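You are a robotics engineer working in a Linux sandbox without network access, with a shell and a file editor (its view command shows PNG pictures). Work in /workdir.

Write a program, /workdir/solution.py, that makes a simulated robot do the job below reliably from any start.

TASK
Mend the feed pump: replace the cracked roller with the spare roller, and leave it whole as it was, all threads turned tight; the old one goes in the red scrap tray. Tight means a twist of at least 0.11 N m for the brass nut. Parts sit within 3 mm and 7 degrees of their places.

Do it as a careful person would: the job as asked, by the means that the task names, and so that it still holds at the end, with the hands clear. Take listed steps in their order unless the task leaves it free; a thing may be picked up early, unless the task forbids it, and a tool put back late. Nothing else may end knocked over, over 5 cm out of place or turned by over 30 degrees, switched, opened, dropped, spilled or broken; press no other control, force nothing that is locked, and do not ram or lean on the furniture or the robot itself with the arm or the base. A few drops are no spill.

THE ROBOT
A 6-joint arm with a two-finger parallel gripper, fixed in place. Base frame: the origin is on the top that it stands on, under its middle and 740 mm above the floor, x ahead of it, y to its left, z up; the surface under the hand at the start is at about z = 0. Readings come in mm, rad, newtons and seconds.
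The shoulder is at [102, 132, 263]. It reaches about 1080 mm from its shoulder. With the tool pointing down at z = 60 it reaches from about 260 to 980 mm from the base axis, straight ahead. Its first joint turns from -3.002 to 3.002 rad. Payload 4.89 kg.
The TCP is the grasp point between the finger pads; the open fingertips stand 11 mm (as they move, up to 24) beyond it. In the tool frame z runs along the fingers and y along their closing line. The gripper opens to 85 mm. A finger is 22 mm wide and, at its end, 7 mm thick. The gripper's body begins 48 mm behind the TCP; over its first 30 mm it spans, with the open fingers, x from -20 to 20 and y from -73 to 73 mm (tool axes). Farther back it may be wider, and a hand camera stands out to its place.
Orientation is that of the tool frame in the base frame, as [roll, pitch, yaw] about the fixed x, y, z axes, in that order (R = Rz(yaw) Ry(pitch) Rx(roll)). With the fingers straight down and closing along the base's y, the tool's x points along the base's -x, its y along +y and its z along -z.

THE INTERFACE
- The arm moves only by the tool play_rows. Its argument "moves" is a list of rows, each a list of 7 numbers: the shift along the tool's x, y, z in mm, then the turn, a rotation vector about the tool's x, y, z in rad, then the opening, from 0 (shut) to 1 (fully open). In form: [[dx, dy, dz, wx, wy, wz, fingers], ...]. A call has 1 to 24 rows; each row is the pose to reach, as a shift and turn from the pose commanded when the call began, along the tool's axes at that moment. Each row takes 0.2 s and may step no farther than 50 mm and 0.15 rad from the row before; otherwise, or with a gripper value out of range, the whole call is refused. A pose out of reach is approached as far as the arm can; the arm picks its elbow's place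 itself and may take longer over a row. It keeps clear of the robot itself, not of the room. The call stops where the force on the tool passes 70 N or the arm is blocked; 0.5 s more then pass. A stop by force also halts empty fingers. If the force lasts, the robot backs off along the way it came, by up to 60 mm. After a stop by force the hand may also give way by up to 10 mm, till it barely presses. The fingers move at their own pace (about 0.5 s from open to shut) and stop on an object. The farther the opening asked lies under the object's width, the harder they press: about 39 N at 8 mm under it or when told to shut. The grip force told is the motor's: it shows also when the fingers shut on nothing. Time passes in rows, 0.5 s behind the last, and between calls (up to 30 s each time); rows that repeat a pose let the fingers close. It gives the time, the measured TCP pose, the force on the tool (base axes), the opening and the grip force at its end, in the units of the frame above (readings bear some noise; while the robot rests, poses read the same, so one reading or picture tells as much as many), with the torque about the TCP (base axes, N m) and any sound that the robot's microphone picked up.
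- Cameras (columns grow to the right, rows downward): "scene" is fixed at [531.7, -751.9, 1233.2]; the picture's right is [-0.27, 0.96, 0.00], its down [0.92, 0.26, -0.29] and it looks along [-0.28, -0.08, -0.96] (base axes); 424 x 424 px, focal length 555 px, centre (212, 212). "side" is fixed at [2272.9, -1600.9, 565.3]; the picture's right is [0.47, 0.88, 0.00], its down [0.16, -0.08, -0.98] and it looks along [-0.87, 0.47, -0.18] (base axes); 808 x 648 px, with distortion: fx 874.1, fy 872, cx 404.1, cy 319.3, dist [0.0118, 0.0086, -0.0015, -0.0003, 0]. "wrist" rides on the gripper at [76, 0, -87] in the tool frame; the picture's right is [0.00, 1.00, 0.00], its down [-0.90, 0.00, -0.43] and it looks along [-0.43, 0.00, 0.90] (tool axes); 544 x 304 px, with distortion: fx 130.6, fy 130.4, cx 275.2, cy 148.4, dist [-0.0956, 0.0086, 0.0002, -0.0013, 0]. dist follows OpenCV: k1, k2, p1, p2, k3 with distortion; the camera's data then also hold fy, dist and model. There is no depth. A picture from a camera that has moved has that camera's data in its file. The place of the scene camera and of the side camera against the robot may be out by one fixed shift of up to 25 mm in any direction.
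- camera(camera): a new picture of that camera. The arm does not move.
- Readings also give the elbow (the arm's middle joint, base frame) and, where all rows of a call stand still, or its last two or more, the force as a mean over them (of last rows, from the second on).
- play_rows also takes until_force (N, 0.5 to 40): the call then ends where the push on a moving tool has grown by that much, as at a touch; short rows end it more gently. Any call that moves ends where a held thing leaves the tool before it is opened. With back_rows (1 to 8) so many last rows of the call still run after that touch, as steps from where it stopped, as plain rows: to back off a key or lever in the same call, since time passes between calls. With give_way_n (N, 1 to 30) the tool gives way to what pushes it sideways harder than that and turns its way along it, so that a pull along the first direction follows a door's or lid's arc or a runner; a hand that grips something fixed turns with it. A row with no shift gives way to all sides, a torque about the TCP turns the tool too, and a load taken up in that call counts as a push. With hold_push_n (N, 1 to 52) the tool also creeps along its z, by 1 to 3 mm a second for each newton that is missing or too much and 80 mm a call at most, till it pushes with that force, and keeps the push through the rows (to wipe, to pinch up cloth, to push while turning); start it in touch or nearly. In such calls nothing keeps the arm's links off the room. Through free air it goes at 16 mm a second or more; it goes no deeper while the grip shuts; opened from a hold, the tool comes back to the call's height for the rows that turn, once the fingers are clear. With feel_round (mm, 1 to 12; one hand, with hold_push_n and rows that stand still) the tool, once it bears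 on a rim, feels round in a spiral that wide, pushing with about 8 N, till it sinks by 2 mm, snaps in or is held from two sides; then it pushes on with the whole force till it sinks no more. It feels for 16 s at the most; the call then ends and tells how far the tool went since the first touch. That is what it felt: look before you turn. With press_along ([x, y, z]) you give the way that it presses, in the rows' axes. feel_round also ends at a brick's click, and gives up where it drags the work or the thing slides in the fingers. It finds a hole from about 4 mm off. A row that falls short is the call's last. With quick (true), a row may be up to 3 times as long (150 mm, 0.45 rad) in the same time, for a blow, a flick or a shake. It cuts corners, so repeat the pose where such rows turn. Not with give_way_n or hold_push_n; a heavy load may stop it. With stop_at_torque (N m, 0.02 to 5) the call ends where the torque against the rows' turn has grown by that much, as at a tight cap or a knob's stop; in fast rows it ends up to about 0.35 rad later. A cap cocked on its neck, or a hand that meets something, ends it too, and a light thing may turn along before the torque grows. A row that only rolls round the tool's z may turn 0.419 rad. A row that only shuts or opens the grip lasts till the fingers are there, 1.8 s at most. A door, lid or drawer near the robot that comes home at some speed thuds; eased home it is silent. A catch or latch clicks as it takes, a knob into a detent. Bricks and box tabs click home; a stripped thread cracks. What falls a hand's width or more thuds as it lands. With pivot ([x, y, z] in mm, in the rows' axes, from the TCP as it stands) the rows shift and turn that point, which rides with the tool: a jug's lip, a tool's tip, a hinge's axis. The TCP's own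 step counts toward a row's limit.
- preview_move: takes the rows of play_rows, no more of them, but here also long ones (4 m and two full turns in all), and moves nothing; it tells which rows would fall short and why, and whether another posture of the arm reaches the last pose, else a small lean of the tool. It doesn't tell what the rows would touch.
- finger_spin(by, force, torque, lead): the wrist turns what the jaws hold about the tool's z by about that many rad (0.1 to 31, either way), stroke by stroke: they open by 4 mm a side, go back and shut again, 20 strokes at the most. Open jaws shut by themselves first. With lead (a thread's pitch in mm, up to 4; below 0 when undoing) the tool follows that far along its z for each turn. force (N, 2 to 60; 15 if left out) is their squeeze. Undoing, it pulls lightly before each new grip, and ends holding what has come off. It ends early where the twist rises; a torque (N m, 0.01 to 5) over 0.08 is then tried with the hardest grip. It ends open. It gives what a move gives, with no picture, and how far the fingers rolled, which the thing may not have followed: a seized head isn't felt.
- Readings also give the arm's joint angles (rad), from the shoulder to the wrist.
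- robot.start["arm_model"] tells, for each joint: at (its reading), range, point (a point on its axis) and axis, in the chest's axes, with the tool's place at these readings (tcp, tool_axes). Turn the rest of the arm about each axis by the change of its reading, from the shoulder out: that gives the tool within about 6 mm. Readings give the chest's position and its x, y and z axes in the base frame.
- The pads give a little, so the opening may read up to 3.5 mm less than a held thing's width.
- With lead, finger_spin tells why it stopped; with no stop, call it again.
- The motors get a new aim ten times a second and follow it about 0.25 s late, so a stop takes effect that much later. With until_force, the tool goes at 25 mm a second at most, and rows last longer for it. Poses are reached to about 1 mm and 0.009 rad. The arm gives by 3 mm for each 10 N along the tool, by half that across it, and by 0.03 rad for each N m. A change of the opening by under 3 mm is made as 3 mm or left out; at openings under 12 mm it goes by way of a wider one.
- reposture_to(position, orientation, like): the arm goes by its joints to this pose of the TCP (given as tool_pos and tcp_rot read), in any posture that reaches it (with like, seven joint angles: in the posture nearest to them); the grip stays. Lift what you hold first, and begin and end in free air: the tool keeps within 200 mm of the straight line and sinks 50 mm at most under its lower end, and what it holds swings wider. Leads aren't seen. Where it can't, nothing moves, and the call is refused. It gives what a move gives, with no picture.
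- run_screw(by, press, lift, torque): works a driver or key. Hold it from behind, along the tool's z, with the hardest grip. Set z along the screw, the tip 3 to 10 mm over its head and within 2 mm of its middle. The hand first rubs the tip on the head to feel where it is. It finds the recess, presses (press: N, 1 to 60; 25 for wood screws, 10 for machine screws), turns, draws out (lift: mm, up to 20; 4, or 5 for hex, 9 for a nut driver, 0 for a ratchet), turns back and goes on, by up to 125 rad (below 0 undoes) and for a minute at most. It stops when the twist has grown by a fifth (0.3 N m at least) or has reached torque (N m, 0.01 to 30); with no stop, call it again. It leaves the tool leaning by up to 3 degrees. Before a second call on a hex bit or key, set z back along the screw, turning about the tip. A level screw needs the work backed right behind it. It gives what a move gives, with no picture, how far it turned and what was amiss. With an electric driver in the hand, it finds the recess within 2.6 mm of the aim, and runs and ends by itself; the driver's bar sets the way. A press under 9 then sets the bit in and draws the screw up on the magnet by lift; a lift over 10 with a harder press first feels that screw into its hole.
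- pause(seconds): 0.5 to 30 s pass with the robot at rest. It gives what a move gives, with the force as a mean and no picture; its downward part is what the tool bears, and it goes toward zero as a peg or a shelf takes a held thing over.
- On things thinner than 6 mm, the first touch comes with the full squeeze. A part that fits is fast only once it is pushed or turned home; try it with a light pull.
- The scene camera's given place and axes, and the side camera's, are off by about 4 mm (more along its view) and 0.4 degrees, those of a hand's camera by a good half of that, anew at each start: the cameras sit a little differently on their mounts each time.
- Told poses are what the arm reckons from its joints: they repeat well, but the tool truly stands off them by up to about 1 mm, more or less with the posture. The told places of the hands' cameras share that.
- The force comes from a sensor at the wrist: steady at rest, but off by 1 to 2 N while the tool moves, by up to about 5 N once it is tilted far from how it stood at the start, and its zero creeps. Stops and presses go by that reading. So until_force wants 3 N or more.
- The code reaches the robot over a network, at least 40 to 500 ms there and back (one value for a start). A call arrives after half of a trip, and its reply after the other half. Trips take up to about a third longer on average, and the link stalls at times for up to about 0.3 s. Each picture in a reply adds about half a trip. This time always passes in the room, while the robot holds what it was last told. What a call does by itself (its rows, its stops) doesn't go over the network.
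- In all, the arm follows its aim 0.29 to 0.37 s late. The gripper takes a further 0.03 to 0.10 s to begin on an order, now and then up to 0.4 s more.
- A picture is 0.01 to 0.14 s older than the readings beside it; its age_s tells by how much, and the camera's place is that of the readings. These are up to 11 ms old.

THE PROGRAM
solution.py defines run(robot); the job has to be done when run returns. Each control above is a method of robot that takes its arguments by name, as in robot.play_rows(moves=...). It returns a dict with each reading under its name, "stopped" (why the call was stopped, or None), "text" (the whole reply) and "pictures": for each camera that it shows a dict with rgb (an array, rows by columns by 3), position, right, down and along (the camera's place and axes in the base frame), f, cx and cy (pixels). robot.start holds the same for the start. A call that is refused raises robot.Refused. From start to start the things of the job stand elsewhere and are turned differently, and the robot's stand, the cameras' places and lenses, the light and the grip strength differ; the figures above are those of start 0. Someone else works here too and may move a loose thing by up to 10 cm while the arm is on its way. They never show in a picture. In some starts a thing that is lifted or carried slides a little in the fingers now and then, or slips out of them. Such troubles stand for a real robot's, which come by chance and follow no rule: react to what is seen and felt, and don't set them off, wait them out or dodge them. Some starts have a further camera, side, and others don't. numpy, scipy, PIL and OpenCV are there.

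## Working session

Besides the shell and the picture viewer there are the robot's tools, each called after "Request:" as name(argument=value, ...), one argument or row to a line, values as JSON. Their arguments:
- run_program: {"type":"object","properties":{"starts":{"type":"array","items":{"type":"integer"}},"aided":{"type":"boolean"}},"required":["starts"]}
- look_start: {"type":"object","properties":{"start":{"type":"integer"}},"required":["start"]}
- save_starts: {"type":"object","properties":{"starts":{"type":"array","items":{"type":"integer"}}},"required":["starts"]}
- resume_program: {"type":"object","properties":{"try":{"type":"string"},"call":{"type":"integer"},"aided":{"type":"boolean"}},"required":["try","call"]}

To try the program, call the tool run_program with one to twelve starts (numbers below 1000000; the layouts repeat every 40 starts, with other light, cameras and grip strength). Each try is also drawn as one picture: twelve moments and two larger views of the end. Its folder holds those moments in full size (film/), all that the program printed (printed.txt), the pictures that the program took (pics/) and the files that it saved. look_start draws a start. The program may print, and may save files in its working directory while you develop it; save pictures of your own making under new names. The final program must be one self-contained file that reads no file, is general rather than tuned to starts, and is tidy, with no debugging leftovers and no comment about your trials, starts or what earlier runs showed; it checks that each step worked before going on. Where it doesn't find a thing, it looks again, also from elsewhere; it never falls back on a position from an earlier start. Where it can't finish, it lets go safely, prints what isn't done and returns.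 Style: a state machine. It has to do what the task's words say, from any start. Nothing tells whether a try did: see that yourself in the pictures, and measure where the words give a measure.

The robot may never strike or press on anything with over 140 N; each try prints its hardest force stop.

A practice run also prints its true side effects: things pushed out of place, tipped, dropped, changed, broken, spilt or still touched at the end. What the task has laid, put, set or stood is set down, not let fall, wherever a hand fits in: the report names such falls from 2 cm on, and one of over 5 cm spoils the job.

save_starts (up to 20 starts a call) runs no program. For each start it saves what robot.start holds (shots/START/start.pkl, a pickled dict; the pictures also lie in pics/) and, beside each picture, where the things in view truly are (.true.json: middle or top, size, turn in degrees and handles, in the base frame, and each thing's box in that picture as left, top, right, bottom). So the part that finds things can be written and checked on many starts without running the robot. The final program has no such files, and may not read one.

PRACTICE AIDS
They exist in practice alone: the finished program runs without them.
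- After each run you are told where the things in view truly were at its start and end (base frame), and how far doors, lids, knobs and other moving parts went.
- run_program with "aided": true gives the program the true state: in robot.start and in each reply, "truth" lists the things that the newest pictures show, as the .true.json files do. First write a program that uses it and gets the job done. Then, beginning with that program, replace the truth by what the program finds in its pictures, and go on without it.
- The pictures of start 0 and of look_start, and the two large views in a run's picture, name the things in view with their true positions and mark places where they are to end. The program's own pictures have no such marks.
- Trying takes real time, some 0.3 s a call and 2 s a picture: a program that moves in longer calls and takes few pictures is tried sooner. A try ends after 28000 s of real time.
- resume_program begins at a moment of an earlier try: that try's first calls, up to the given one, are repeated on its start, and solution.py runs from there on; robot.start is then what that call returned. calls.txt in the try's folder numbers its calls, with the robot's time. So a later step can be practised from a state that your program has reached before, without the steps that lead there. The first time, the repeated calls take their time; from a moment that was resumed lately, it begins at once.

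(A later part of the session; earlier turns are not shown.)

```bash
cd /workdir; cat dev/p1.py
```

```text
"""Mend the feed pump: swap its cracked roller for the spare one.

The job is a state machine (Job). Parts are found in the wrist camera's pictures by fitting
their outlines, every way of the arm is checked against a model of the bench, and every contact
is made under a force limit. Lengths are in mm, angles in rad, forces in N, in the base frame.
"""
import contextlib
import itertools
from collections import namedtuple
from enum import Enum

import cv2
import numpy as np
from scipy.optimize import least_squares
from scipy.spatial.transform import Rotation

UP = np.array([0.0, 0.0, 1.0])
QUARTER = np.pi / 2


class Trouble(Exception):
    """A step did not work out."""


class NoRoom(Trouble):
    """No pose or way is free for the arm, or it does not reach that far."""


def wrap(angle, period=2 * np.pi):
    return (angle + period / 2) % period - period / 2


def ramp(value, low, high):
    return np.clip((value - low) / (high - low), 0, 1)


def about_z(angle):
    c, s = np.cos(angle), np.sin(angle)
    return np.array([[c, -s, 0], [s, c, 0], [0, 0, 1]])


def about_y(angle):
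    c, s = np.cos(angle), np.sin(angle)
    return np.array([[c, 0, s], [0, 1, 0], [-s, 0, c]])


def level(point, z=0.0):
    return np.array([point[0], point[1], z])


def apart(a, b):
    return np.hypot(a[0] - b[0], a[1] - b[1])


def circle(count):
    angle = np.linspace(0, 2 * np.pi, count, endpoint=False)
    return np.column_stack([np.cos(angle), np.sin(angle), 0 * angle])


class Place(namedtuple("Place", "point yaw lean", defaults=(0.0, 0.0))):
    """Where a thing is. Its axis leans from the upright towards the yaw."""

    @property
    def axes(self):
        return about_z(self.yaw) @ about_y(self.lean)

    def end_towards(self, way):
        """This place or the one with the ends swapped, whichever has its axis nearer to a way."""
        return self if self.axes[:, 2] @ way >= 0 else Place(self.point, self.yaw + np.pi, np.pi - self.lean)

    def to_base(self, points):
        return self.point + np.asarray(points, float) @ self.axes.T

    def to_own(self, points):
        return (points - self.point) @ self.axes


# ---------------------------------------------------------------------------- the pump's parts

class Drum(namedtuple("Drum", "x y low high radius hole")):
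    clear = property(lambda self: self.hole == self.radius)


class Part(namedtuple("Part", "name colour drums symmetry leans seat tips opening")):
    """A part is located by the middle of its first drum, by which it is gripped: seat is that
    point's height in the pump, and the fingertips go down to tips above it. The shape repeats
    after a turn by symmetry (0: it is round). leans are the ways in which it lies after a fall."""

    spread = property(lambda self: max(np.hypot(drum.x, drum.y) + drum.radius for drum in self.drums))

    def colour_seen(self, lean):
        """Of the fallen cover, the thin rim shows as well as the knob."""
        return "black with lines" if lean and self.drums[-1].clear else self.colour

    def rest(self, lean=0.0):
        """Height of the middle over a floor on which the part bears."""
        return max((np.hypot(drum.x, drum.y) + drum.radius) * abs(np.sin(lean)) - z * np.cos(lean)
                   for drum in self.drums for z in (drum.low, drum.high))

    def footprint(self, place):
        """Standing drums (x, y, radius, top) that cover the part at a place."""
        sin, cos = abs(np.sin(place.lean)), abs(np.cos(place.lean))
        for x, y, low, high, radius, _ in self.drums:
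            middle, half = place.to_base([x, y, (low + high) / 2]), (high - low) / 2
            yield middle[0], middle[1], np.hypot(radius, half * sin), middle[2] + radius * sin + half * cos


THIRD = 2 * np.pi / 3
PINS = np.array([about_z(k * THIRD) @ [0, -23, 0] for k in range(3)])
ROLLER, KNOB, SHELL = Drum(0, 0, -10, 10, 9, 4.2), Drum(0, 0, -7.5, 7.5, 12, 0), Drum(0, 0, -78.5, -7.5, 50, 50)
RINGS = tuple(Drum(x, y, -8, -1, 7.5, 3.5) for x, y, _ in PINS)

COVER = Part("cover", "black", (KNOB, SHELL), 0, (0.62, QUARTER, 2.72, np.pi), 133.5, -4, 42)
NUT = Part("brass nut", "brass", (Drum(0, 0, -6.5, 6.5, 11, 3.2),), 0, (QUARTER,), 110.5, -4.3, 32)
RETAINER = Part("retainer", "orange", (Drum(0, 0, -8, 8, 11, 3.5), *RINGS), THIRD, (np.pi,), 95, 1.5, 32)
CRACKED = Part("cracked roller", "brown", (ROLLER,), 0, (QUARTER,), 77, -1, 29)
SPARE = Part("spare roller", "white", (ROLLER,), 0, (QUARTER,), 77, -4, 29)

BODY_HALF, BODY_TOP = np.array([65.0, 60.0]), 54.0
HEAD_RADIUS, ROTOR_TOP, PIN_TOP, STUD_TOP = 44.0, 67.0, 94.0, 114.0
THREAD, PITCH = 8.0, 1.0
# What stands up from the body, as (x, y, radius, top): rotor, stud, pins and the tube's track.
HEAD = ((0, 0, HEAD_RADIUS, ROTOR_TOP), (0, 0, 11, STUD_TOP + 3), *((x, y, 9, PIN_TOP) for x, y, _ in PINS),
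        *((x, y, 7, 88) for x, y, _ in 38 * circle(20)[:11]))
TRAY_HALF, TRAY_TOP, TRAY_FLOOR = np.array([46.5, 39.5]), 22.0, 4.0


def rollers_on(pins):
    """The sound rollers on these pins of the rotor, as one shape to look for."""
    drums = tuple(ROLLER._replace(x=PINS[k, 0], y=PINS[k, 1]) for k in pins)
    return SPARE._replace(name="rotor", symmetry=2 * np.pi, drums=drums)


def outline(part, place, eye):
    """Edge points, their tangents and surface points that the eye sees, from the part's middle.
    A clear drum shows only its dark rim, and only when it has fallen over."""
    eye, radial = place.to_own(eye), circle(28)
    along = np.cross(UP, radial)
    edges, tangents, surface = [], [], []
    for drum in part.drums:
        centre = np.array([drum.x, drum.y, 0.0])
        rim = centre + drum.radius * radial
        facing = ((eye - rim) * radial).sum(1) > 0
        if drum.clear:
            seen = (facing | (eye[2] < drum.low)) & bool(place.lean)
            edges += [centre + (drum.radius + 1) * radial[seen] + drum.low * UP] * 2
            tangents += [along[seen]] * 2
            surface.append(rim[seen] + (drum.low + 1) * UP)
            continue
        for z, cap_seen in ((drum.high, eye[2] > drum.high), (drum.low, eye[2] < drum.low)):
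            edges.append(rim[facing | cap_seen] + z * UP)
            tangents.append(along[facing | cap_seen])
            if cap_seen:
                surface.append(centre + (drum.radius + drum.hole) / 2 * radial[::2] + z * UP)
            if cap_seen and drum.hole:
                edges.append(centre + drum.hole * radial[::2] + z * UP)
                tangents.append(along[::2])
        flanks = facing != np.roll(facing, 1)
        for z in np.linspace(drum.low, drum.high, 7)[1:-1]:
            edges.append(rim[flanks] + z * UP)
            tangents.append(np.tile(UP, (flanks.sum(), 1)))
            if place.lean == QUARTER:
                surface.append(rim[np.roll(facing, 3) & np.roll(facing, -3)][::2] + z * UP)
    edges, tangents, surface = np.vstack(edges), np.vstack(tangents), np.vstack(surface)
    seen, back = in_sight(part, edges, eye), place.axes.T
    return edges[seen] @ back, tangents[seen] @ back, surface[in_sight(part, surface, eye)] @ back


def in_sight(part, points, eye):
    """Which points no other drum of the part hides."""
    sight = (eye - points) / np.linalg.norm(eye - points, axis=1)[:, None]
    x, y, z = np.moveaxis(points + np.arange(0, 30, 2.0)[:, None, None] * sight, -1, 0)
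    hidden = np.zeros(len(points), bool)
    for drum in (drum for drum in part.drums if not drum.clear):
        away = np.hypot(x - drum.x, y - drum.y) - drum.radius
        hidden |= (away[0] > 0.5) & ((away < -0.5) & (drum.low < z) & (z < drum.high)).any(0)
    return ~hidden


# ---------------------------------------------------------------------------- pictures

MAT_TINT = np.array([-0.20, 0.14])  # log(red / green) and log(blue / green) of the mat
NO_CORRECTION = np.zeros(6)


class Camera:
    """Where a picture was taken from; mount (a shift and a turn) corrects the told place."""

    def __init__(self, picture, mount):
        told = np.column_stack([picture["right"], picture["down"], picture["along"]])
        self.axes = told @ Rotation.from_rotvec(mount[3:]).as_matrix()
        self.eye = picture["position"] + told @ mount[:3]
        self.focal = np.array([picture["f"], picture.get("fy", picture["f"])])
        self.centre = np.array([picture["cx"], picture["cy"]])
        self.distortion = picture.get("dist", np.zeros(5))

    def project(self, points):
        x, y, z = np.moveaxis((points - self.eye) @ self.axes, -1, 0)
        z = np.maximum(z, 0.2 * np.hypot(x, y) + 1e-6)
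        x, y = x / z, y / z
        k1, k2, p1, p2, k3 = self.distortion
        r2 = x * x + y * y
        gain = 1 + r2 * (k1 + r2 * (k2 + r2 * k3))
        bent = [x * gain + 2 * p1 * x * y + p2 * (r2 + 2 * x * x),
                y * gain + p1 * (r2 + 2 * y * y) + 2 * p2 * x * y]
        return np.stack(bent, -1) * self.focal + self.centre

    def normals(self, points, tangents):
        step = self.project(points + 0.1 * tangents) - self.project(points)
        return step[:, ::-1] * [1, -1] / (np.linalg.norm(step, axis=1)[:, None] + 1e-9)


def lookup(image, pixels):
    rows = pixels.reshape(-1, pixels.shape[-2], 2).astype(np.float32)
    return cv2.remap(image, rows, None, cv2.INTER_LINEAR).reshape(pixels.shape[:-1] + image.shape[2:])


class View(Camera):
    """A picture with its edges, and its colours balanced against the mat. Where the mat's tint
    in this camera is not yet known, the room as a whole is first taken for grey."""

    ZOOM = 2

    def __init__(self, picture, mount=NO_CORRECTION, mat_tint=None):
        super().__init__(picture, mount)
        self.picture = picture
        rgb = cv2.GaussianBlur(picture["rgb"].astype(np.float32), (0, 0), 0.6)
        logs = np.log(rgb + 6)
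        tint, light = logs[..., ::2] - logs[..., 1:2], logs.mean(2)
        mat_light = np.percentile(light, 80)
        if mat_tint is None:
            mat_tint = np.median(tint, axis=(0, 1)) + MAT_TINT
        for spread in (0.16, 0.08, 0.06):
            mat = (np.linalg.norm(tint - mat_tint, axis=2) < spread) & (light > np.median(light))
            if mat.sum() > 200:
                mat_tint, mat_light = np.median(tint[mat], axis=0), np.median(light[mat])
        self.mat_tint = mat_tint
        self.tint, self.light = tint - mat_tint + MAT_TINT, light - mat_light
        fine = cv2.resize(rgb, None, fx=self.ZOOM, fy=self.ZOOM, interpolation=cv2.INTER_CUBIC)
        du, dv = (cv2.Scharr(fine, -1, *order) * self.ZOOM / 32 for order in ((1, 0), (0, 1)))
        self.slopes = np.dstack([(du * du - dv * dv).mean(2), 2 * (du * dv).mean(2)])

    def likeness(self, colour):
        """For each pixel, from 0 to 1, how well it has this colour."""
        red, blue = self.tint[..., 0], self.tint[..., 1]
        strength, hue = np.hypot(red, blue), np.degrees(np.arctan2(blue, red))

        def hued(middle, width, least):
            return ramp(abs(wrap(hue - middle, 360)), width, width / 2) * ramp(strength, least / 2, least)

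        def black():
            return ramp(strength, 0.22, 0.1) * ramp(self.light, -0.35, -0.7)

        def thin_dark():
            return ramp(cv2.morphologyEx(self.light, cv2.MORPH_BLACKHAT, np.ones((7, 7))), 0.06, 0.2)

        return {
            "mat": lambda: hued(140, 36, 0.16),
            "teal": lambda: hued(183, 30, 0.14) * ramp(self.light, 0.0, -0.15),
            "red": lambda: hued(0, 26, 0.6),
            "brass": lambda: hued(-75, 22, 0.45),
            "orange": lambda: hued(-41, 28, 0.36),
            "brown": lambda: hued(-45, 34, 0.24),
            "white": lambda: ramp(strength, 0.22, 0.1) * ramp(self.light, -0.9, 0.2),
            "black": black,
            "black with lines": lambda: np.maximum(black(), thin_dark()),
        }[colour]().astype(np.float32)

    def colour_at(self, colour, points):
        return lookup(self.likeness(colour), self.project(points))

    def edge(self, pixels, normals):
        """Strength of the edges that run across the normals."""
        slopes = lookup(self.slopes, (pixels + 0.5) * self.ZOOM - 0.5)
        u, v = normals[:, 0], normals[:, 1]
        return np.sqrt(np.maximum(slopes[..., 0] * (u * u - v * v) + slopes[..., 1] * 2 * u * v, 0))


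# ---------------------------------------------------------------------------- finding things

LEVEL, PLUMB = np.eye(3)[:2], np.eye(3)[2:]


class Sighting(namedtuple("Sighting", "part place edge colour")):
    """A fitted place, and how far the picture bears out the outline and the colour there."""

    score = property(lambda self: self.edge * self.colour)

    @property
    def sure(self):
        """The bench has other dark things, so more is asked of the cover."""
        if self.part is COVER and not (self.score > 0.2 if self.place.lean else self.colour > 0.87):
            return False
        return self.edge > 0.16 and self.score > 0.12


def match(view, part, guess, reach, swing=0.0, ways=LEVEL):
    """Fit the part within reach (along ways) and swing (in yaw) of a guess."""
    likeness = view.likeness(part.colour_seen(guess.lean))
    steps = np.arange(-reach, reach + 0.5)
    points = guess.point + np.array(list(itertools.product(steps, repeat=len(ways))))[:, None] @ ways
    trials = []
    for yaw in guess.yaw + np.linspace(-swing, swing, 2 * int(np.ceil(swing * max(part.spread, 20) / 2)) + 1):
        edges, tangents, surface = outline(part, guess._replace(yaw=yaw), view.eye)
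        strength = view.edge(view.project(points + edges), view.normals(guess.point + edges, tangents))
        score = (strength / (strength + 6)).mean(1)
        score += 0.5 * lookup(likeness, view.project(points + surface)).mean(1)
        trials.append((score.max(), guess._replace(point=points[score.argmax(), 0], yaw=yaw)))
    place, edge = refine(view, part, max(trials, key=lambda trial: trial[0])[1], ways, swing > 0)
    surface = place.point + outline(part, place, view.eye)[2]
    return Sighting(part, place, edge, lookup(likeness, view.project(surface)).mean())


def refine(view, part, place, ways, turning):
    """Draw the part's outline onto the nearest edges; also tells how much of it they bear out."""
    span, lever = np.linspace(-1.5, 1.5, 31), 20.0
    for _ in range(4):
        edges, tangents, _ = outline(part, place, view.eye)
        points = place.point + edges
        pixels, normals = view.project(points), view.normals(points, tangents)
        profile = view.edge(pixels + span[:, None, None] * normals, normals)
        miss, strength = span[profile.argmax(0)], profile.max(0)
        weight = strength / (strength + 8) * (abs(miss) < span[-1]) / (1 + (miss / 0.6) ** 2)
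        motions = [*ways, np.cross(UP, edges) / lever * turning]
        effect = np.array([((view.project(points + m) - pixels) * normals).sum(1) for m in motions])
        step = np.linalg.solve(effect * weight @ effect.T + 0.05 * np.eye(len(effect)), effect * weight @ miss)
        place = place._replace(point=place.point + step[:-1] @ ways, yaw=place.yaw + step[-1] / lever)
    return place, weight.mean()


def match_loose(view, part, point, floor, reach):
    """Fit a part that bears on a floor, turned in any way, upright or as it may have fallen.
    On the pump the cover can only stand, and its knob must be blacker than the rotor below it.
    Much else on the bench is pale, so the spare has to show clearly, in shadow by its outline."""
    def fit(lean):
        z = floor + part.rest(lean)
        guess = Place(view.eye + (point - view.eye) * (z - view.eye[2]) / (point[2] - view.eye[2]), 0.0, lean)
        return match(view, part, guess, reach, np.pi if lean % np.pi else part.symmetry / 2)

    perched, bias = part is COVER and floor >= BODY_TOP, 1.1 if part is COVER else 0.9
    seen = max(map(fit, (0.0,) if perched else (0.0, *part.leans)),
               key=lambda seen: (seen.sure, seen.score * bias ** bool(seen.place.lean)))
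    faint = seen.score < 0.23 and seen.edge < (0.38 if seen.place.lean else 0.25)
    return seen._replace(colour=0.0) if perched and seen.colour < 0.95 or part is SPARE and faint else seen


def grid(frame, half, z, step):
    """Points of a level plane round a place, as the rows and columns of a map."""
    x, y = np.meshgrid(*(np.arange(-size, size + step / 2, step) for size in half))
    return Place(level(frame.point, z), frame.yaw).to_base(np.dstack([x, y, 0 * x]))


def mean_within(image, radius):
    size = 2 * int(round(radius)) + 1
    disc = cv2.getStructuringElement(cv2.MORPH_ELLIPSE, (size, size)).astype(np.float32)
    return cv2.filter2D(image, -1, disc / disc.sum())


def peaks(score, points, distance, least):
    """Score and point wherever a map's score is the highest within a distance; best first."""
    top = (score >= cv2.dilate(score, np.ones((distance, distance)))) & (score > least)
    return sorted(zip(score[top], points[top]), key=lambda peak: -peak[0])


def blobs(view, colour, points, radius, ring):
    """For each point of a map, how well a disc stands out in the colour from a ring (radii in cells)."""
    disc, size = mean_within(view.colour_at(colour, points), radius), int(ring)
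    rim = cv2.circle(np.zeros((2 * size + 1, 2 * size + 1), np.uint8), (size, size), size, 1)
    return disc - (cv2.dilate(disc, rim) + cv2.filter2D(disc, -1, rim / rim.sum())) / 2


def specks(view, colour, points, radius):
    """For each point of a map, how well it has the colour and edges in all directions round it."""
    du, dv = np.gradient(lookup(view.light, view.project(points)))
    uu, uv, vv = (mean_within(product, 1.5 * radius) for product in (du * du, du * dv, dv * dv))
    weakest = np.sqrt(np.maximum((uu + vv) / 2 - np.hypot((uu - vv) / 2, uv), 0))
    return radius * weakest * mean_within(view.colour_at(colour, points), radius)


def spot_pump(view):
    """Rough places of a teal body with mat round it, anywhere ahead of the robot; best first."""
    points = grid(Place(np.array([550.0, 0, 0])), (500, 1000), BODY_TOP, 5)
    score = blobs(view, "teal", points, 16, 34) * mean_within(view.colour_at("mat", points), 34)
    return [point for _, point in peaks(score, points, 41, 0.02)]


def fit_pump(view, guess):
    """The place of the pump's teal top near a guess, or None."""
    sizes, trials = [tuple(2 * (BODY_HALF + rim).astype(int) + 1) for rim in (0, 8)], []
    for yaw in guess.yaw + np.arange(-0.7, 0.7, 0.015):
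        points = grid(guess._replace(yaw=yaw), BODY_HALF + 30, BODY_TOP, 1)
        teal = view.colour_at("teal", points)
        inside, with_rim = (cv2.boxFilter(teal, -1, size, normalize=False, borderType=cv2.BORDER_CONSTANT)
                            for size in sizes)
        score = (2 * inside - with_rim) / np.prod(sizes[0])
        trials.append((score.max(), Place(level(points.reshape(-1, 3)[score.argmax()]), yaw)))
    score, place = max(trials, key=lambda trial: trial[0])
    return place if score > 0.12 else None


def spot_tray(view, near, reach):
    points = grid(Place(near), (reach, reach), (TRAY_TOP + TRAY_FLOOR) / 2, 2)
    for _, point in peaks(blobs(view, "red", points, 24, 52), points, 41, 0.25):
        return level(point)
    raise Trouble("the scrap tray is not to be seen")


def solve_mount(sightings, height):
    """The wrist camera's mount from pictures of one point of known height: (picture, pixel, point)."""
    def misses(values):
        mount, point = values[:6], values[6:]
        seen = [(Camera(picture, mount).project(point) - pixel) / 0.25 for picture, pixel, _ in sightings]
        return np.concatenate([*seen, mount[:3] / 3.0, mount[3:] / 0.006, [(point[2] - height) / 0.6]])

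    start = np.append(NO_CORRECTION, np.mean([point for _, _, point in sightings], axis=0))
    result = least_squares(misses, start, loss="soft_l1", x_scale="jac")
    return result.x[:6], 0.25 * np.median(abs(result.fun[:2 * len(sightings)]))
```

```bash
cd /workdir; cat dev/p2.py
```

```text
# ---------------------------------------------------------------------------- the arm

SHOULDER = np.array([60.0, 0.0, 263.0])
UPPER_ARM, FOREARM, WRIST_OFFSET, STRETCH = 425.0, 392.0, 133.7, 806.0
FULL_OPENING, TIP, CAMERA_SIDE, WRIST_ROLL = 85.0, 24.0, 76.0, 2.8

TURNS = sorted(np.linspace(-np.pi, np.pi, 24, endpoint=False), key=abs)


def axes(yaw, tilt):
    """The tool's axes. The yaw points to the camera's side; a tilt swings the fingers that way."""
    return about_z(yaw) @ np.diag([1, -1, -1]) @ about_y(tilt)


def bearing(point):
    return np.arctan2(point[1] - SHOULDER[1], point[0] - SHOULDER[0])


def heading(point):
    """Angle of the arm's first joint when its wrist stands over the point."""
    return bearing(point) - np.arcsin(min(1.0, WRIST_OFFSET / apart(point, SHOULDER)))


def tool_pose(point, yaw, tilt=0.0):
    """A pose (x, y, z, yaw, tilt) whose yaw is counted from the middle of the wrist's range."""
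    middle = heading(point) + np.pi
    return np.array([*point, middle + wrap(yaw - middle), tilt])


def raised(pose, by):
    return pose + [0, 0, by, 0, 0]


def at_height(pose, z):
    return raised(pose, z - pose[2])


def drawn_back(pose, by):
    return pose - np.append(by * axes(*pose[3:])[:, 2], [0, 0])


def line(start, end, step):
    count = max(np.linalg.norm(end[:3] - start[:3]) / step, np.linalg.norm(end[3:] - start[3:]) / 0.12, 1)
    return list(np.linspace(start, end, int(np.ceil(count)) + 1)[1:])


def hand_spheres(pose, opening):
    """Spheres (x, y, z, radius) that cover the camera, the gripper and its fingers."""
    spheres = [[CAMERA_SIDE, 0, -95, 24], [50, 0, -105, 20], [0, 0, -65, 22]]
    for side in (-1, 1):
        spheres += [[x, side * (opening / 2 + 4), z, 6] for x in (-6, 6) for z in (18, 6, -6)]
        spheres += [[0, side * (opening / 2 + 14), -22, 17], [0, side * (opening / 4 + 36), -42, 19],
                    [0, side * 52, -64, 22]]
    spheres = np.array(spheres, float)
    return np.column_stack([pose[:3] + spheres[:, :3] @ axes(*pose[3:]).T, spheres[:, 3]])


def arm_spheres(pose):
    """Spheres that cover the forearm and the wrist, and by how much the arm is overstretched;
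    None where it cannot take the pose at all."""
    camera_side, _, fingers = axes(*pose[3:]).T
    hand = pose[:3] - 242 * fingers
    side = about_z(heading(hand))[:, 1]
    link = np.cross(side, fingers) / np.linalg.norm(np.cross(side, fingers))
    wrist, shoulder = hand + 100 * link, SHOULDER + (WRIST_OFFSET - 127) * side
    knuckle = wrist - 127 * side
    span = np.linalg.norm(knuckle - shoulder)
    if not 250 < span < STRETCH + 24 or link @ camera_side < np.cos(WRIST_ROLL + 0.1):
        return None, 0
    way, along = (knuckle - shoulder) / span, min((span ** 2 + UPPER_ARM ** 2 - FOREARM ** 2) / (2 * span), UPPER_ARM)
    elbow = shoulder + along * way + np.sqrt(UPPER_ARM ** 2 - along ** 2) * np.cross(way, side)
    limbs = ((elbow, knuckle, 16), (knuckle - 20 * side, wrist + 20 * side, 6),
             (wrist + 20 * link, hand, 5), (hand, pose[:3] - 85 * fingers, 7))
    centres = np.vstack([np.linspace(*limb) for limb in limbs])
    return np.column_stack([centres, np.full(len(centres), 41.0)]), max(span - STRETCH, 0)


class Arm:
    """Turns poses in the base frame into the robot's relative rows."""

    def __init__(self, robot):
        self.robot, self.reading = robot, robot.start
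        self.opening = min(self.width, FULL_OPENING)
        self.unloaded, self.heard = 0.0, ""
        self.adopt_reading()

    position = property(lambda self: np.array(self.reading["tool_pos"], float))
    rotation = property(lambda self: Rotation.from_euler("xyz", self.reading["tcp_rot"]).as_matrix())
    width = property(lambda self: self.reading["width"])
    roll = property(lambda self: self.reading["joint angles"][-1])
    push = property(lambda self: self.reading.get("mean force", self.reading["force"])[2] - self.unloaded)

    def adopt_reading(self):
        """Take the measured pose for the commanded one."""
        side, fingers = np.cross(UP, self.rotation[:, 1]), self.rotation[:, 2]
        self.pose = tool_pose(self.position, np.arctan2(side[1], side[0]), np.arctan2(fingers @ side, -fingers[2]))
        self.aim = self.position, self.rotation

    def aim_at(self, pose):
        self.pose, self.aim = pose, (pose[:3], axes(*pose[3:]))

    def send(self, rows, **options):
        """Play rows; tells why the robot stopped early, or None."""
        moves = [[*map(float, row), self.opening / FULL_OPENING] for row in rows]
        self.reading = self.robot.play_rows(moves=moves, **options)
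        self.heard += self.reading.get("heard", "")
        return self.reading["stopped"]

    def follow(self, poses, **options):
        for first in range(0, len(poses), 24):
            batch, (origin, tool) = poses[first:first + 24], self.aim
            rows = [[*(pose[:3] - origin) @ tool, *Rotation.from_matrix(tool.T @ axes(*pose[3:])).as_rotvec()]
                    for pose in batch]
            stopped = self.send(rows, **options)
            if stopped:
                self.adopt_reading()
                return stopped
            self.aim_at(batch[-1])
        return None

    def move(self, goal, step=40.0):
        """Go straight through free air."""
        for _ in range(2):
            stopped = self.follow(line(self.pose, goal, step))
            if stopped:
                raise Trouble(f"the arm stopped on its way ({stopped})")
            if np.linalg.norm(self.position - goal[:3]) < 5:
                return
            self.adopt_reading()
            if np.linalg.norm(self.reading["force"]) > 8:
                raise Trouble("the hand met something on its way")
        raise NoRoom("the arm fell short of its goal")

    def rise(self, z):
        """Go up to a height; where the robot's own stand is in the way, swing towards the front."""
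        for _ in range(8):
            with contextlib.suppress(NoRoom):
                return self.move(at_height(self.pose, max(z, self.pose[2])))
            turn = -0.06 * np.sign(bearing(self.pose))
            self.move(np.append(SHOULDER + about_z(turn) @ (self.pose[:3] - SHOULDER), self.pose[3:] + [turn, 0]))
        raise NoRoom("the arm cannot rise")

    def retreat(self, by):
        """Draw the fingers back, as far as the arm reaches."""
        with contextlib.suppress(NoRoom):
            self.move(drawn_back(self.pose, by), 12)

    def align(self, goal):
        """Come down onto a pose, always the same way round, until the joints' play is cancelled."""
        across = np.append(about_z(heading(goal)) @ [0, 3.0, 0], [0.02, 0])
        path = [raised(goal + across, 8), raised(goal, 8), raised(goal, 8), raised(goal, 4), goal, goal]
        for _ in range(4):
            stopped = self.follow(line(self.pose, path[0], 30) + path[1:])
            if stopped:
                raise Trouble(f"the arm stopped on its way ({stopped})")
            lean = Rotation.from_matrix(axes(*goal[3:]).T @ self.rotation).magnitude()
            if apart(self.position, goal) < 0.5 and lean < 0.008:
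                break
            self.adopt_reading()
        self.unloaded += self.push

    def lower(self, goal, force, step=2.0):
        """Go down to a pose; tells whether something was touched before that."""
        start = self.pose
        stopped = self.follow(line(start, goal, step), until_force=force)
        if stopped and "force" not in stopped:
            raise Trouble(f"the arm stopped on its way down ({stopped})")
        if stopped:
            self.aim_at(start + (goal - start) * (self.position[2] - start[2]) / (goal[2] - start[2]))
        return bool(stopped)

    def press(self, force):
        """Push down with a force for a while."""
        self.send([[0] * 6] * 15, hold_push_n=force)
        self.adopt_reading()

    def drag(self, by, force):
        """Push down while the leaning hand backs off along the floor."""
        back = np.append(level(drawn_back(self.pose, 1) - self.pose), [0, 0])
        self.follow(line(self.pose, self.pose + by * back / np.linalg.norm(back), 2),
                    hold_push_n=force, press_along=(-UP @ self.rotation).tolist())
        self.adopt_reading()

    def tug(self):
        """Whether what the fingers hold is fast."""
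        pose = self.pose
        self.follow([raised(pose, 5)] * 4)
        fast = self.push < -2
        self.follow([pose] * 3)
        return fast

    def grip(self, opening):
        self.opening = opening
        self.send([[0] * 6] * 2)
        return self.width

    def roll_to(self, roll, pitch=0.0, **options):
        """Roll the wrist (up: clockwise from above), following a thread of this pitch."""
        before, angle = self.roll, roll - self.roll
        stroke = np.array([0, 0, angle * pitch / (2 * np.pi), 0, 0, angle])
        rows = list(np.linspace(0, stroke, int(abs(angle) / 0.4) + 2)[1:])
        stopped = self.send(rows + rows[-1:], **options)
        done = stroke * (np.clip((self.roll - before) / angle, 0, 1) if stopped else 1)
        self.aim_at(self.pose - [0, 0, done[2], done[5], 0])
        return stopped

    def tighten(self, torque):
        """Spin a nut down; tells whether it stood still under the torque."""
        self.reading = self.robot.finger_spin(by=8, force=25, torque=torque, lead=PITCH)
        self.opening = self.width
        self.adopt_reading()
        return "torque" in (self.reading["stopped"] or "") and abs(self.reading["fingers rolled"]) < 0.6


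# ---------------------------------------------------------------------------- the bench

class Grasp(namedtuple("Grasp", "part width offset axes tilt lean")):
    """How a part sits in the hand (its middle and its axes, told in the tool's axes), the hand's
    tilt for setting it down, and the lean in which it then comes to rest."""

    lean_held = property(lambda self: np.arccos(np.clip(axes(0, self.tilt)[2] @ self.axes[:, 2], -1, 1)))

    def pose(self, point, yaw):
        """The pose, with this yaw of the tool, that sets the part's middle down at a point."""
        return tool_pose(point - axes(yaw, self.tilt) @ self.offset, yaw, self.tilt)

    def place(self, pose):
        tool = axes(*pose[3:])
        across = tool @ self.axes[:, 1]
        return Place(pose[:3] + tool @ self.offset, np.arctan2(-across[0], across[1]), self.lean)

    def spheres(self, pose):
        rim, body = (self.part.spread - 9) * circle(12), self.part.drums[-1]
        low = min(body.low + 9, 0)
        rims = np.vstack([rim + z * UP for z in (low, max(low, body.high - 9))])
        return np.column_stack([pose[:3] + (self.offset + rims @ self.axes.T) @ axes(*pose[3:]).T, np.full(24, 9.0)])


def grasp_of(part, place, yaw, tilt=0.0):
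    """A grasp of the part at its place, and the pose in which it is made. Upside down, the cover
    is taken by its rim and the retainer by a ring."""
    tool, width = axes(yaw, tilt), 2 * part.drums[0].radius
    own = tool.T @ place.axes
    if place.lean > QUARTER and part is not NUT:
        width, handle = (3, [0, SHELL.radius - 1, SHELL.low + 10]) if part is COVER else (15, PINS[0] - 4.5 * UP)
        offset = [0, 0, TIP - 4] - own @ handle
    elif place.lean == QUARTER and part is not COVER:
        offset = np.array([0, 0, TIP - 2])
    else:
        top = tool.T @ place.end_towards(UP).axes[:, 2] if part is NUT else own[:, 2]
        offset = [0, 0, TIP - 10] - (part.tips + abs(top) @ [11, 0, 10]) * top
    return Grasp(part, width, offset, own, tilt, place.lean), tool_pose(place.point - tool @ offset, yaw, tilt)


def handholds(part, place):
    """The places that look alike for a fallen part, each with the hand's yaw for gripping it."""
    if part in (COVER, NUT):
        turns = TURNS if place.lean == np.pi else [0]
    else:
        turns = [0, THIRD, -THIRD] if part is RETAINER else [0, np.pi]
    return [(place._replace(yaw=place.yaw + turn), place.yaw + turn - QUARTER * (part is RETAINER)) for turn in turns]


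def righting_grasps(part, place):
    """The hand takes a fallen part leaning one way and sets it down leaning the other way, so that
    it tips upright. Overturned, the cover and the nut first tip onto their sides."""
    low, high = (-0.6, 0.7) if place.lean == np.pi else (-0.5, 0.6)
    lean, swing = QUARTER if part is not RETAINER and place.lean > QUARTER else 0.0, min(place.lean, high - low)
    swings = (0, low, low + swing), (np.pi, high, high - swing)
    for (same, yaw), (turn, first, last) in itertools.product(handholds(part, place), swings):
        grasp, pose = grasp_of(part, same, yaw + turn, first)
        yield grasp._replace(tilt=last, lean=lean), pose


def moving_grasps(part, place):
    """Grasps that carry a fallen part as it lies."""
    tilts = (0,) if part is COVER else (0, 0.25, -0.25, 0.45, -0.45)
    turns = (0, np.pi) if part in (COVER, RETAINER) else (0, QUARTER)
    for tilt, turn, (same, yaw) in itertools.product(tilts, turns, handholds(part, place)):
        yield grasp_of(part, same, yaw + turn, tilt)


def to_box(points, low, high):
    return np.linalg.norm(np.maximum(np.maximum(low - points, points - high), 0), axis=1)


def to_drums(points, drums):
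    """Distance to the nearest of some standing drums (x, y, radius, top)."""
    x, y, radius, top = np.reshape(drums, (-1, 4)).T[..., None]
    beside, above = apart(points.T, (x, y)) - radius, points[:, 2] - top
    return np.hypot(np.maximum(beside, 0), np.maximum(above, 0)).min(0, initial=np.inf)


def to_sheet(points, left, right, start, end):
    """Distance to a sheet that runs along x, and from start to end in y and z."""
    way, offset = np.subtract(end, start), points[:, 1:] - start
    across = offset - np.clip(offset @ way / (way @ way), 0, 1)[:, None] * way
    return np.hypot(np.linalg.norm(across, axis=1), points[:, 0] - np.clip(points[:, 0], left, right))


class Bench:
    """What stands in the arm's way. The frame has the pump at its origin, the scrap tray
    towards x and the standing cards towards y."""

    ROOMY = 12.0

    def __init__(self, pump):
        self.frame = self.pump = pump
        self.tray, self.card_foot = pump.point, 0.0  # both are measured from high above
        self.fitted, self.loose = {COVER, NUT, RETAINER, CRACKED}, {}
        self.shunned = []  # spots where a part could not be set down

    facing = property(lambda self: self.frame.yaw + QUARTER)

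    def measure_card(self, view):
        """The pump's card hides the mat from its foot on."""
        strip = grid(Place(self.frame.to_base([-230, 25, 0]), self.frame.yaw), (100, 45), 0, 1)
        self.card_foot = (np.median(view.colour_at("mat", strip), axis=1) > 0.4).sum() - 20.0

    def past_tray(self, points):
        """How far points lie outside the tray's walls, as seen from above."""
        return (abs((points - self.tray) @ self.frame.axes)[..., :2] - TRAY_HALF).max(-1)

    def floor(self, point):
        """Height of what a loose part rests on there."""
        if apart(point, self.pump.point) < HEAD_RADIUS - 8:
            return ROTOR_TOP
        if (abs(self.pump.to_own(point)[:2]) < BODY_HALF).all():
            return BODY_TOP
        return TRAY_FLOOR if self.past_tray(point) < 0 else 0.0

    def mistaken(self, part, point):
        """The pump's own rollers, the tube's track and the head's rim are as pale as the spare."""
        return part is SPARE and to_drums(self.pump.to_own(point)[None], HEAD)[0] < 1

    def distance(self, points, ignore=None):
        """How far the points are from the cards, the wall, the pump, the tray and the loose parts."""
        own, at_pump, foot = self.frame.to_own(points), self.pump.to_own(points), self.card_foot
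        drums = [drum for part, place in self.loose.items() if part is not ignore for drum in part.footprint(place)]
        if COVER in self.fitted:
            drums.append((*self.pump.point[:2], COVER.spread, COVER.seat + 8))
        return np.min([to_sheet(own, -520, -60, (foot - 4, 0), (foot + 148, 264)),
                       to_sheet(own, -520, -60, (foot + 148, 264), (foot + 170, 264)),
                       to_sheet(own, -45, 378, (98, 0), (130, 264)),
                       to_sheet(own, -45, 378, (130, 264), (296, 0)),
                       to_box(own, [435, -70, 0], [700, 300, 265]),
                       own[:, 0] + 525,
                       to_box(at_pump, [*-BODY_HALF, 0], [*BODY_HALF, BODY_TOP]),
                       to_box(at_pump, [-50, -76, 0], [50, 0, 42]),
                       np.hypot(self.past_tray(points), np.maximum(points[:, 2] - TRAY_TOP, 0)),
                       to_drums(at_pump, HEAD), to_drums(points, drums)], axis=0)

    def gaps(self, poses, opening, grasp=None, ignore=None):
        """For each pose, the least gap between the bench and the robot with what it holds.
        The arm's shape is known less well than the hand's, so its gaps count half."""
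        def gap(pose):
            arm, overstretch = arm_spheres(pose)
            if arm is None:
                return -100.0
            spheres = np.vstack([arm, hand_spheres(pose, opening)] + ([grasp.spheres(pose)] if grasp else []))
            if (spheres[:, 2] - spheres[:, 3]).min() < -4:
                return -100.0
            each = self.distance(spheres[:, :3], ignore) - spheres[:, 3]
            return min(each[:len(arm)].min() / 2, each[len(arm):].min(), -overstretch or np.inf)

        return np.array([gap(pose) for pose in poses])

    def best(self, options, room):
        """The first option that is roomy, else the roomiest one that is free at all."""
        tried = [(0.0, None)]
        for option in options:
            tried.append((room(option), option))
            if tried[-1][0] >= self.ROOMY:
                break
        choice = max(tried, key=lambda trial: trial[0])[1]
        if choice is None:
            raise NoRoom("there is no room for the arm")
        return choice

    def route(self, start, goal, opening, grasp):
        """Corners of a free way: up, across and down. What is held stays as low as it can."""
        def ends(pose):
            return [pose] + [at_height(pose, z) for z in (70, 120, 185, 240, 300, 340) if z > pose[2] + 10]

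        def upright(pose):
            x = self.frame.to_own(pose[:3])[0]
            return np.append(self.frame.to_base([x, -70, pose[2]]), [pose[3], 0])

        def crossings(a, b):
            """Straight, round the front of the pump, with the hand's turn first or last, or by a step.
            A leaning hand may also stand up and go along the middle of the mat."""
            x, y, _ = self.frame.to_own((a + b)[:3] / 2)
            front = np.append(self.frame.to_base([x, min(y, -130), max(a[2], b[2])]), (a + b)[3:] / 2)
            steps = line(a, b, 25)[:-1] if grasp and abs(a[2] - b[2]) > 30 else []
            yield from ([], [front], [np.append(a[:3], b[3:])], [np.append(b[:3], a[3:])])
            yield from ([at_height(pose, a[2]), at_height(pose, b[2])] for pose in steps)
            if max(abs(a[4]), abs(b[4])) > 0.1:
                yield [upright(a), upright(b)]

        def effort(corners):
            points = np.array(corners)[:, :3]
            heights = (points[1:, 2] + points[:-1, 2]) / 2 - min(start[2], goal[2])
            return np.linalg.norm(np.diff(points, axis=0), axis=1) @ (1 + heights / 25 * bool(grasp)) + len(points)

        def room(corners):
            """Near its ends a way may be as tight as they are."""
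            poses = np.array([pose for a, b in zip(corners, corners[1:]) for pose in line(a, b, 16)])
            near = [gap + 0.3 * np.linalg.norm((poses - end)[:, :3], axis=1) for end, gap in zip((start, goal), tight)]
            allowance = np.clip(self.ROOMY + 1 - np.minimum(*near), 0, 25)
            return (self.gaps(poses, opening, grasp) + allowance).min()

        tight = self.gaps([start, goal], opening, grasp)
        ways = [[start, a, *via, b, goal] for a in ends(start) for b in ends(goal) for via in crossings(a, b)]
        way = self.best(sorted(ways, key=effort), room)
        return [b for a, b in zip(way, way[1:]) if b is not a]

    def viewpoint(self, point, height, opening, grasp):
        """A pose from which the wrist camera looks as straight down on a point as may be. For a
        point far from the robot the hand turns aside, so as not to hide it."""
        def pose(aside, turn, rise):
            eye, yaw = point + about_z(self.facing) @ [aside, 0, height + rise], self.facing + turn
            return tool_pose(eye - about_z(yaw) @ [CAMERA_SIDE, 0, 0], yaw)

        stands = [(0, 0), (36, 0), (CAMERA_SIDE, 0), *itertools.product((50, 100, 150, 220), (1.6, -1.6))]
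        poses = [pose(*stand, rise) for stand in stands for rise in (0, 40, 100)]
        return self.best(poses, lambda pose: self.gaps([pose], opening, grasp)[0])

    def room_to_take(self, part, pose):
        poses = [raised(pose, 20), *(drawn_back(pose, by) for by in (0, 25, 52))]
        return self.gaps(poses, part.opening, ignore=part).min() + 4

    def room_to_return(self, part, place):
        """The room for taking a part up again, though it may have settled a little askew."""
        if not place.lean:
            return self.room_to_take(part, grasp_of(part, place, self.facing)[1])
        askew = [righting_grasps(part, place._replace(yaw=place.yaw + error)) for error in (-0.1, 0.1)]
        return min(max(self.room_to_take(part, pose) for _, pose in grasps) for grasps in askew)

    def plan_grasp(self, part, place):
        """A grasp of a loose part, and its pose: upright and square to the bench if possible.
        A fallen part is moved as it lies only where there is little room to right it."""
        def room(option):
            return min(self.room_to_take(part, option[1]), 6 if option[0].lean == place.lean > 0 else np.inf)

        if place.lean:
            return self.best([*righting_grasps(part, place), *moving_grasps(part, place)], room)
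        usual = self.facing + (wrap(place.yaw - self.pump.yaw, part.symmetry) if part.symmetry else 0)
        leaning = [(turn, side * tilt) for tilt in (0.2, 0.35, 0.5, 0.65) for turn in TURNS for side in (1, -1)]
        options = [(turn, 0) for turn in TURNS] + leaning
        return self.best((grasp_of(part, place, usual + turn, tilt) for turn, tilt in options), room)

    def plan_parking(self, grasp, near):
        """A pose that puts the held part on the mat, near a point and well away from the rest."""
        part = grasp.part
        others = [(place.point, other.spread + 40 * (COVER in (part, other))) for other, place in self.loose.items()]
        others += [(self.tray, TRAY_HALF[0] + 40 * (part is COVER)), (self.pump.point, 85)]
        others += [(point, 30) for point in self.shunned]

        def drawback(point):
            crowding = sum(max(0, size + part.spread + 45 - apart(point, other)) for other, size in others)
            astray = abs(apart(point, self.pump.point) - 300) if part is COVER else apart(point, near)
            return 5 * crowding + astray + 1.5 * apart(point, SHOULDER)

        def room(pose):
            """The hand also has to get away, and to come back for the part."""
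            gap = self.gaps([pose, raised(pose, 45), raised(pose, 130)], part.opening, grasp).min()
            if gap <= 0:
                return gap
            return min(gap, self.room_to_take(part, pose), self.room_to_return(part, grasp.place(pose)) - 4)

        spots = grid(Place(self.frame.to_base([0, -120, 0]), self.frame.yaw), (320, 80), part.rest(grasp.lean_held), 20)
        spots = sorted(spots.reshape(-1, 3), key=drawback)[:150]
        turns = TURNS if grasp.tilt or grasp.lean else (0,)
        return self.best((grasp.pose(spot, self.facing + turn) for spot in spots for turn in turns), room)

    def plan_scrapping(self, grasp):
        """A pose that puts the held part in the tray; the hand may lean away from the cards."""
        spot = self.tray + about_z(self.frame.yaw) @ [-10, -14, TRAY_FLOOR + grasp.part.rest()]
        poses = [grasp._replace(tilt=tilt).pose(spot, self.facing) for tilt in np.arange(0, 0.36, 0.05)]
        return self.best(poses, lambda pose: self.gaps([pose], grasp.part.opening)[0] + 4)

    def likely_spots(self, view, part, hand):
        """Where on the mat, in the tray or on the pump the picture shows the part's colour; best first."""
        def free(point):
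            x, y, _ = self.frame.to_own(point)
            sight = np.linspace(point, view.eye, 40)[2:-4]
            past_hand = np.linalg.norm(sight[:, None] - hand[2:, :3], axis=2) > hand[2:, 3]
            known = any(apart(point, place.point) < other.spread + 6 for other, place in self.loose.items())
            return (y < (self.card_foot + 15 if x < -60 else 95) and not known and not self.mistaken(part, point)
                    and past_hand.all() and self.distance(sight).min() > 0)

        knob, found = part.drums[0], []
        radii = knob.radius / 2, (part.spread + knob.radius) / 2 + 3
        for lean in (0, *part.leans):
            height = part.rest(lean) + knob.high / 2
            mat = grid(Place(self.frame.to_base([0, -130, 0]), self.frame.yaw), (480, 230), height, 2)
            top = grid(self.pump, BODY_HALF, BODY_TOP + 6 + height, 2)
            on_mat, on_top = (blobs(view, part.colour, points, *radii) for points in (mat, top))
            on_mat *= mean_within(view.colour_at("mat", mat) + view.colour_at("red", mat), 14)
            if part is SPARE:  # beside the mat the bench is as pale as the roller
                on_mat = np.maximum(on_mat, specks(view, part.colour, mat, radii[0]))
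            found += peaks(on_mat, mat, 15, 0.05)
            if part is not COVER or not lean:
                found += peaks((0.3 if part is COVER else 0.6) * on_top, top, 15, 0.05)
        spots = []
        for _, point in sorted(found, key=lambda peak: -peak[0]):
            if all(apart(*view.project(np.array([point, other]))) > 4 for other in spots) and free(point):
                spots.append(point)
        return spots
```

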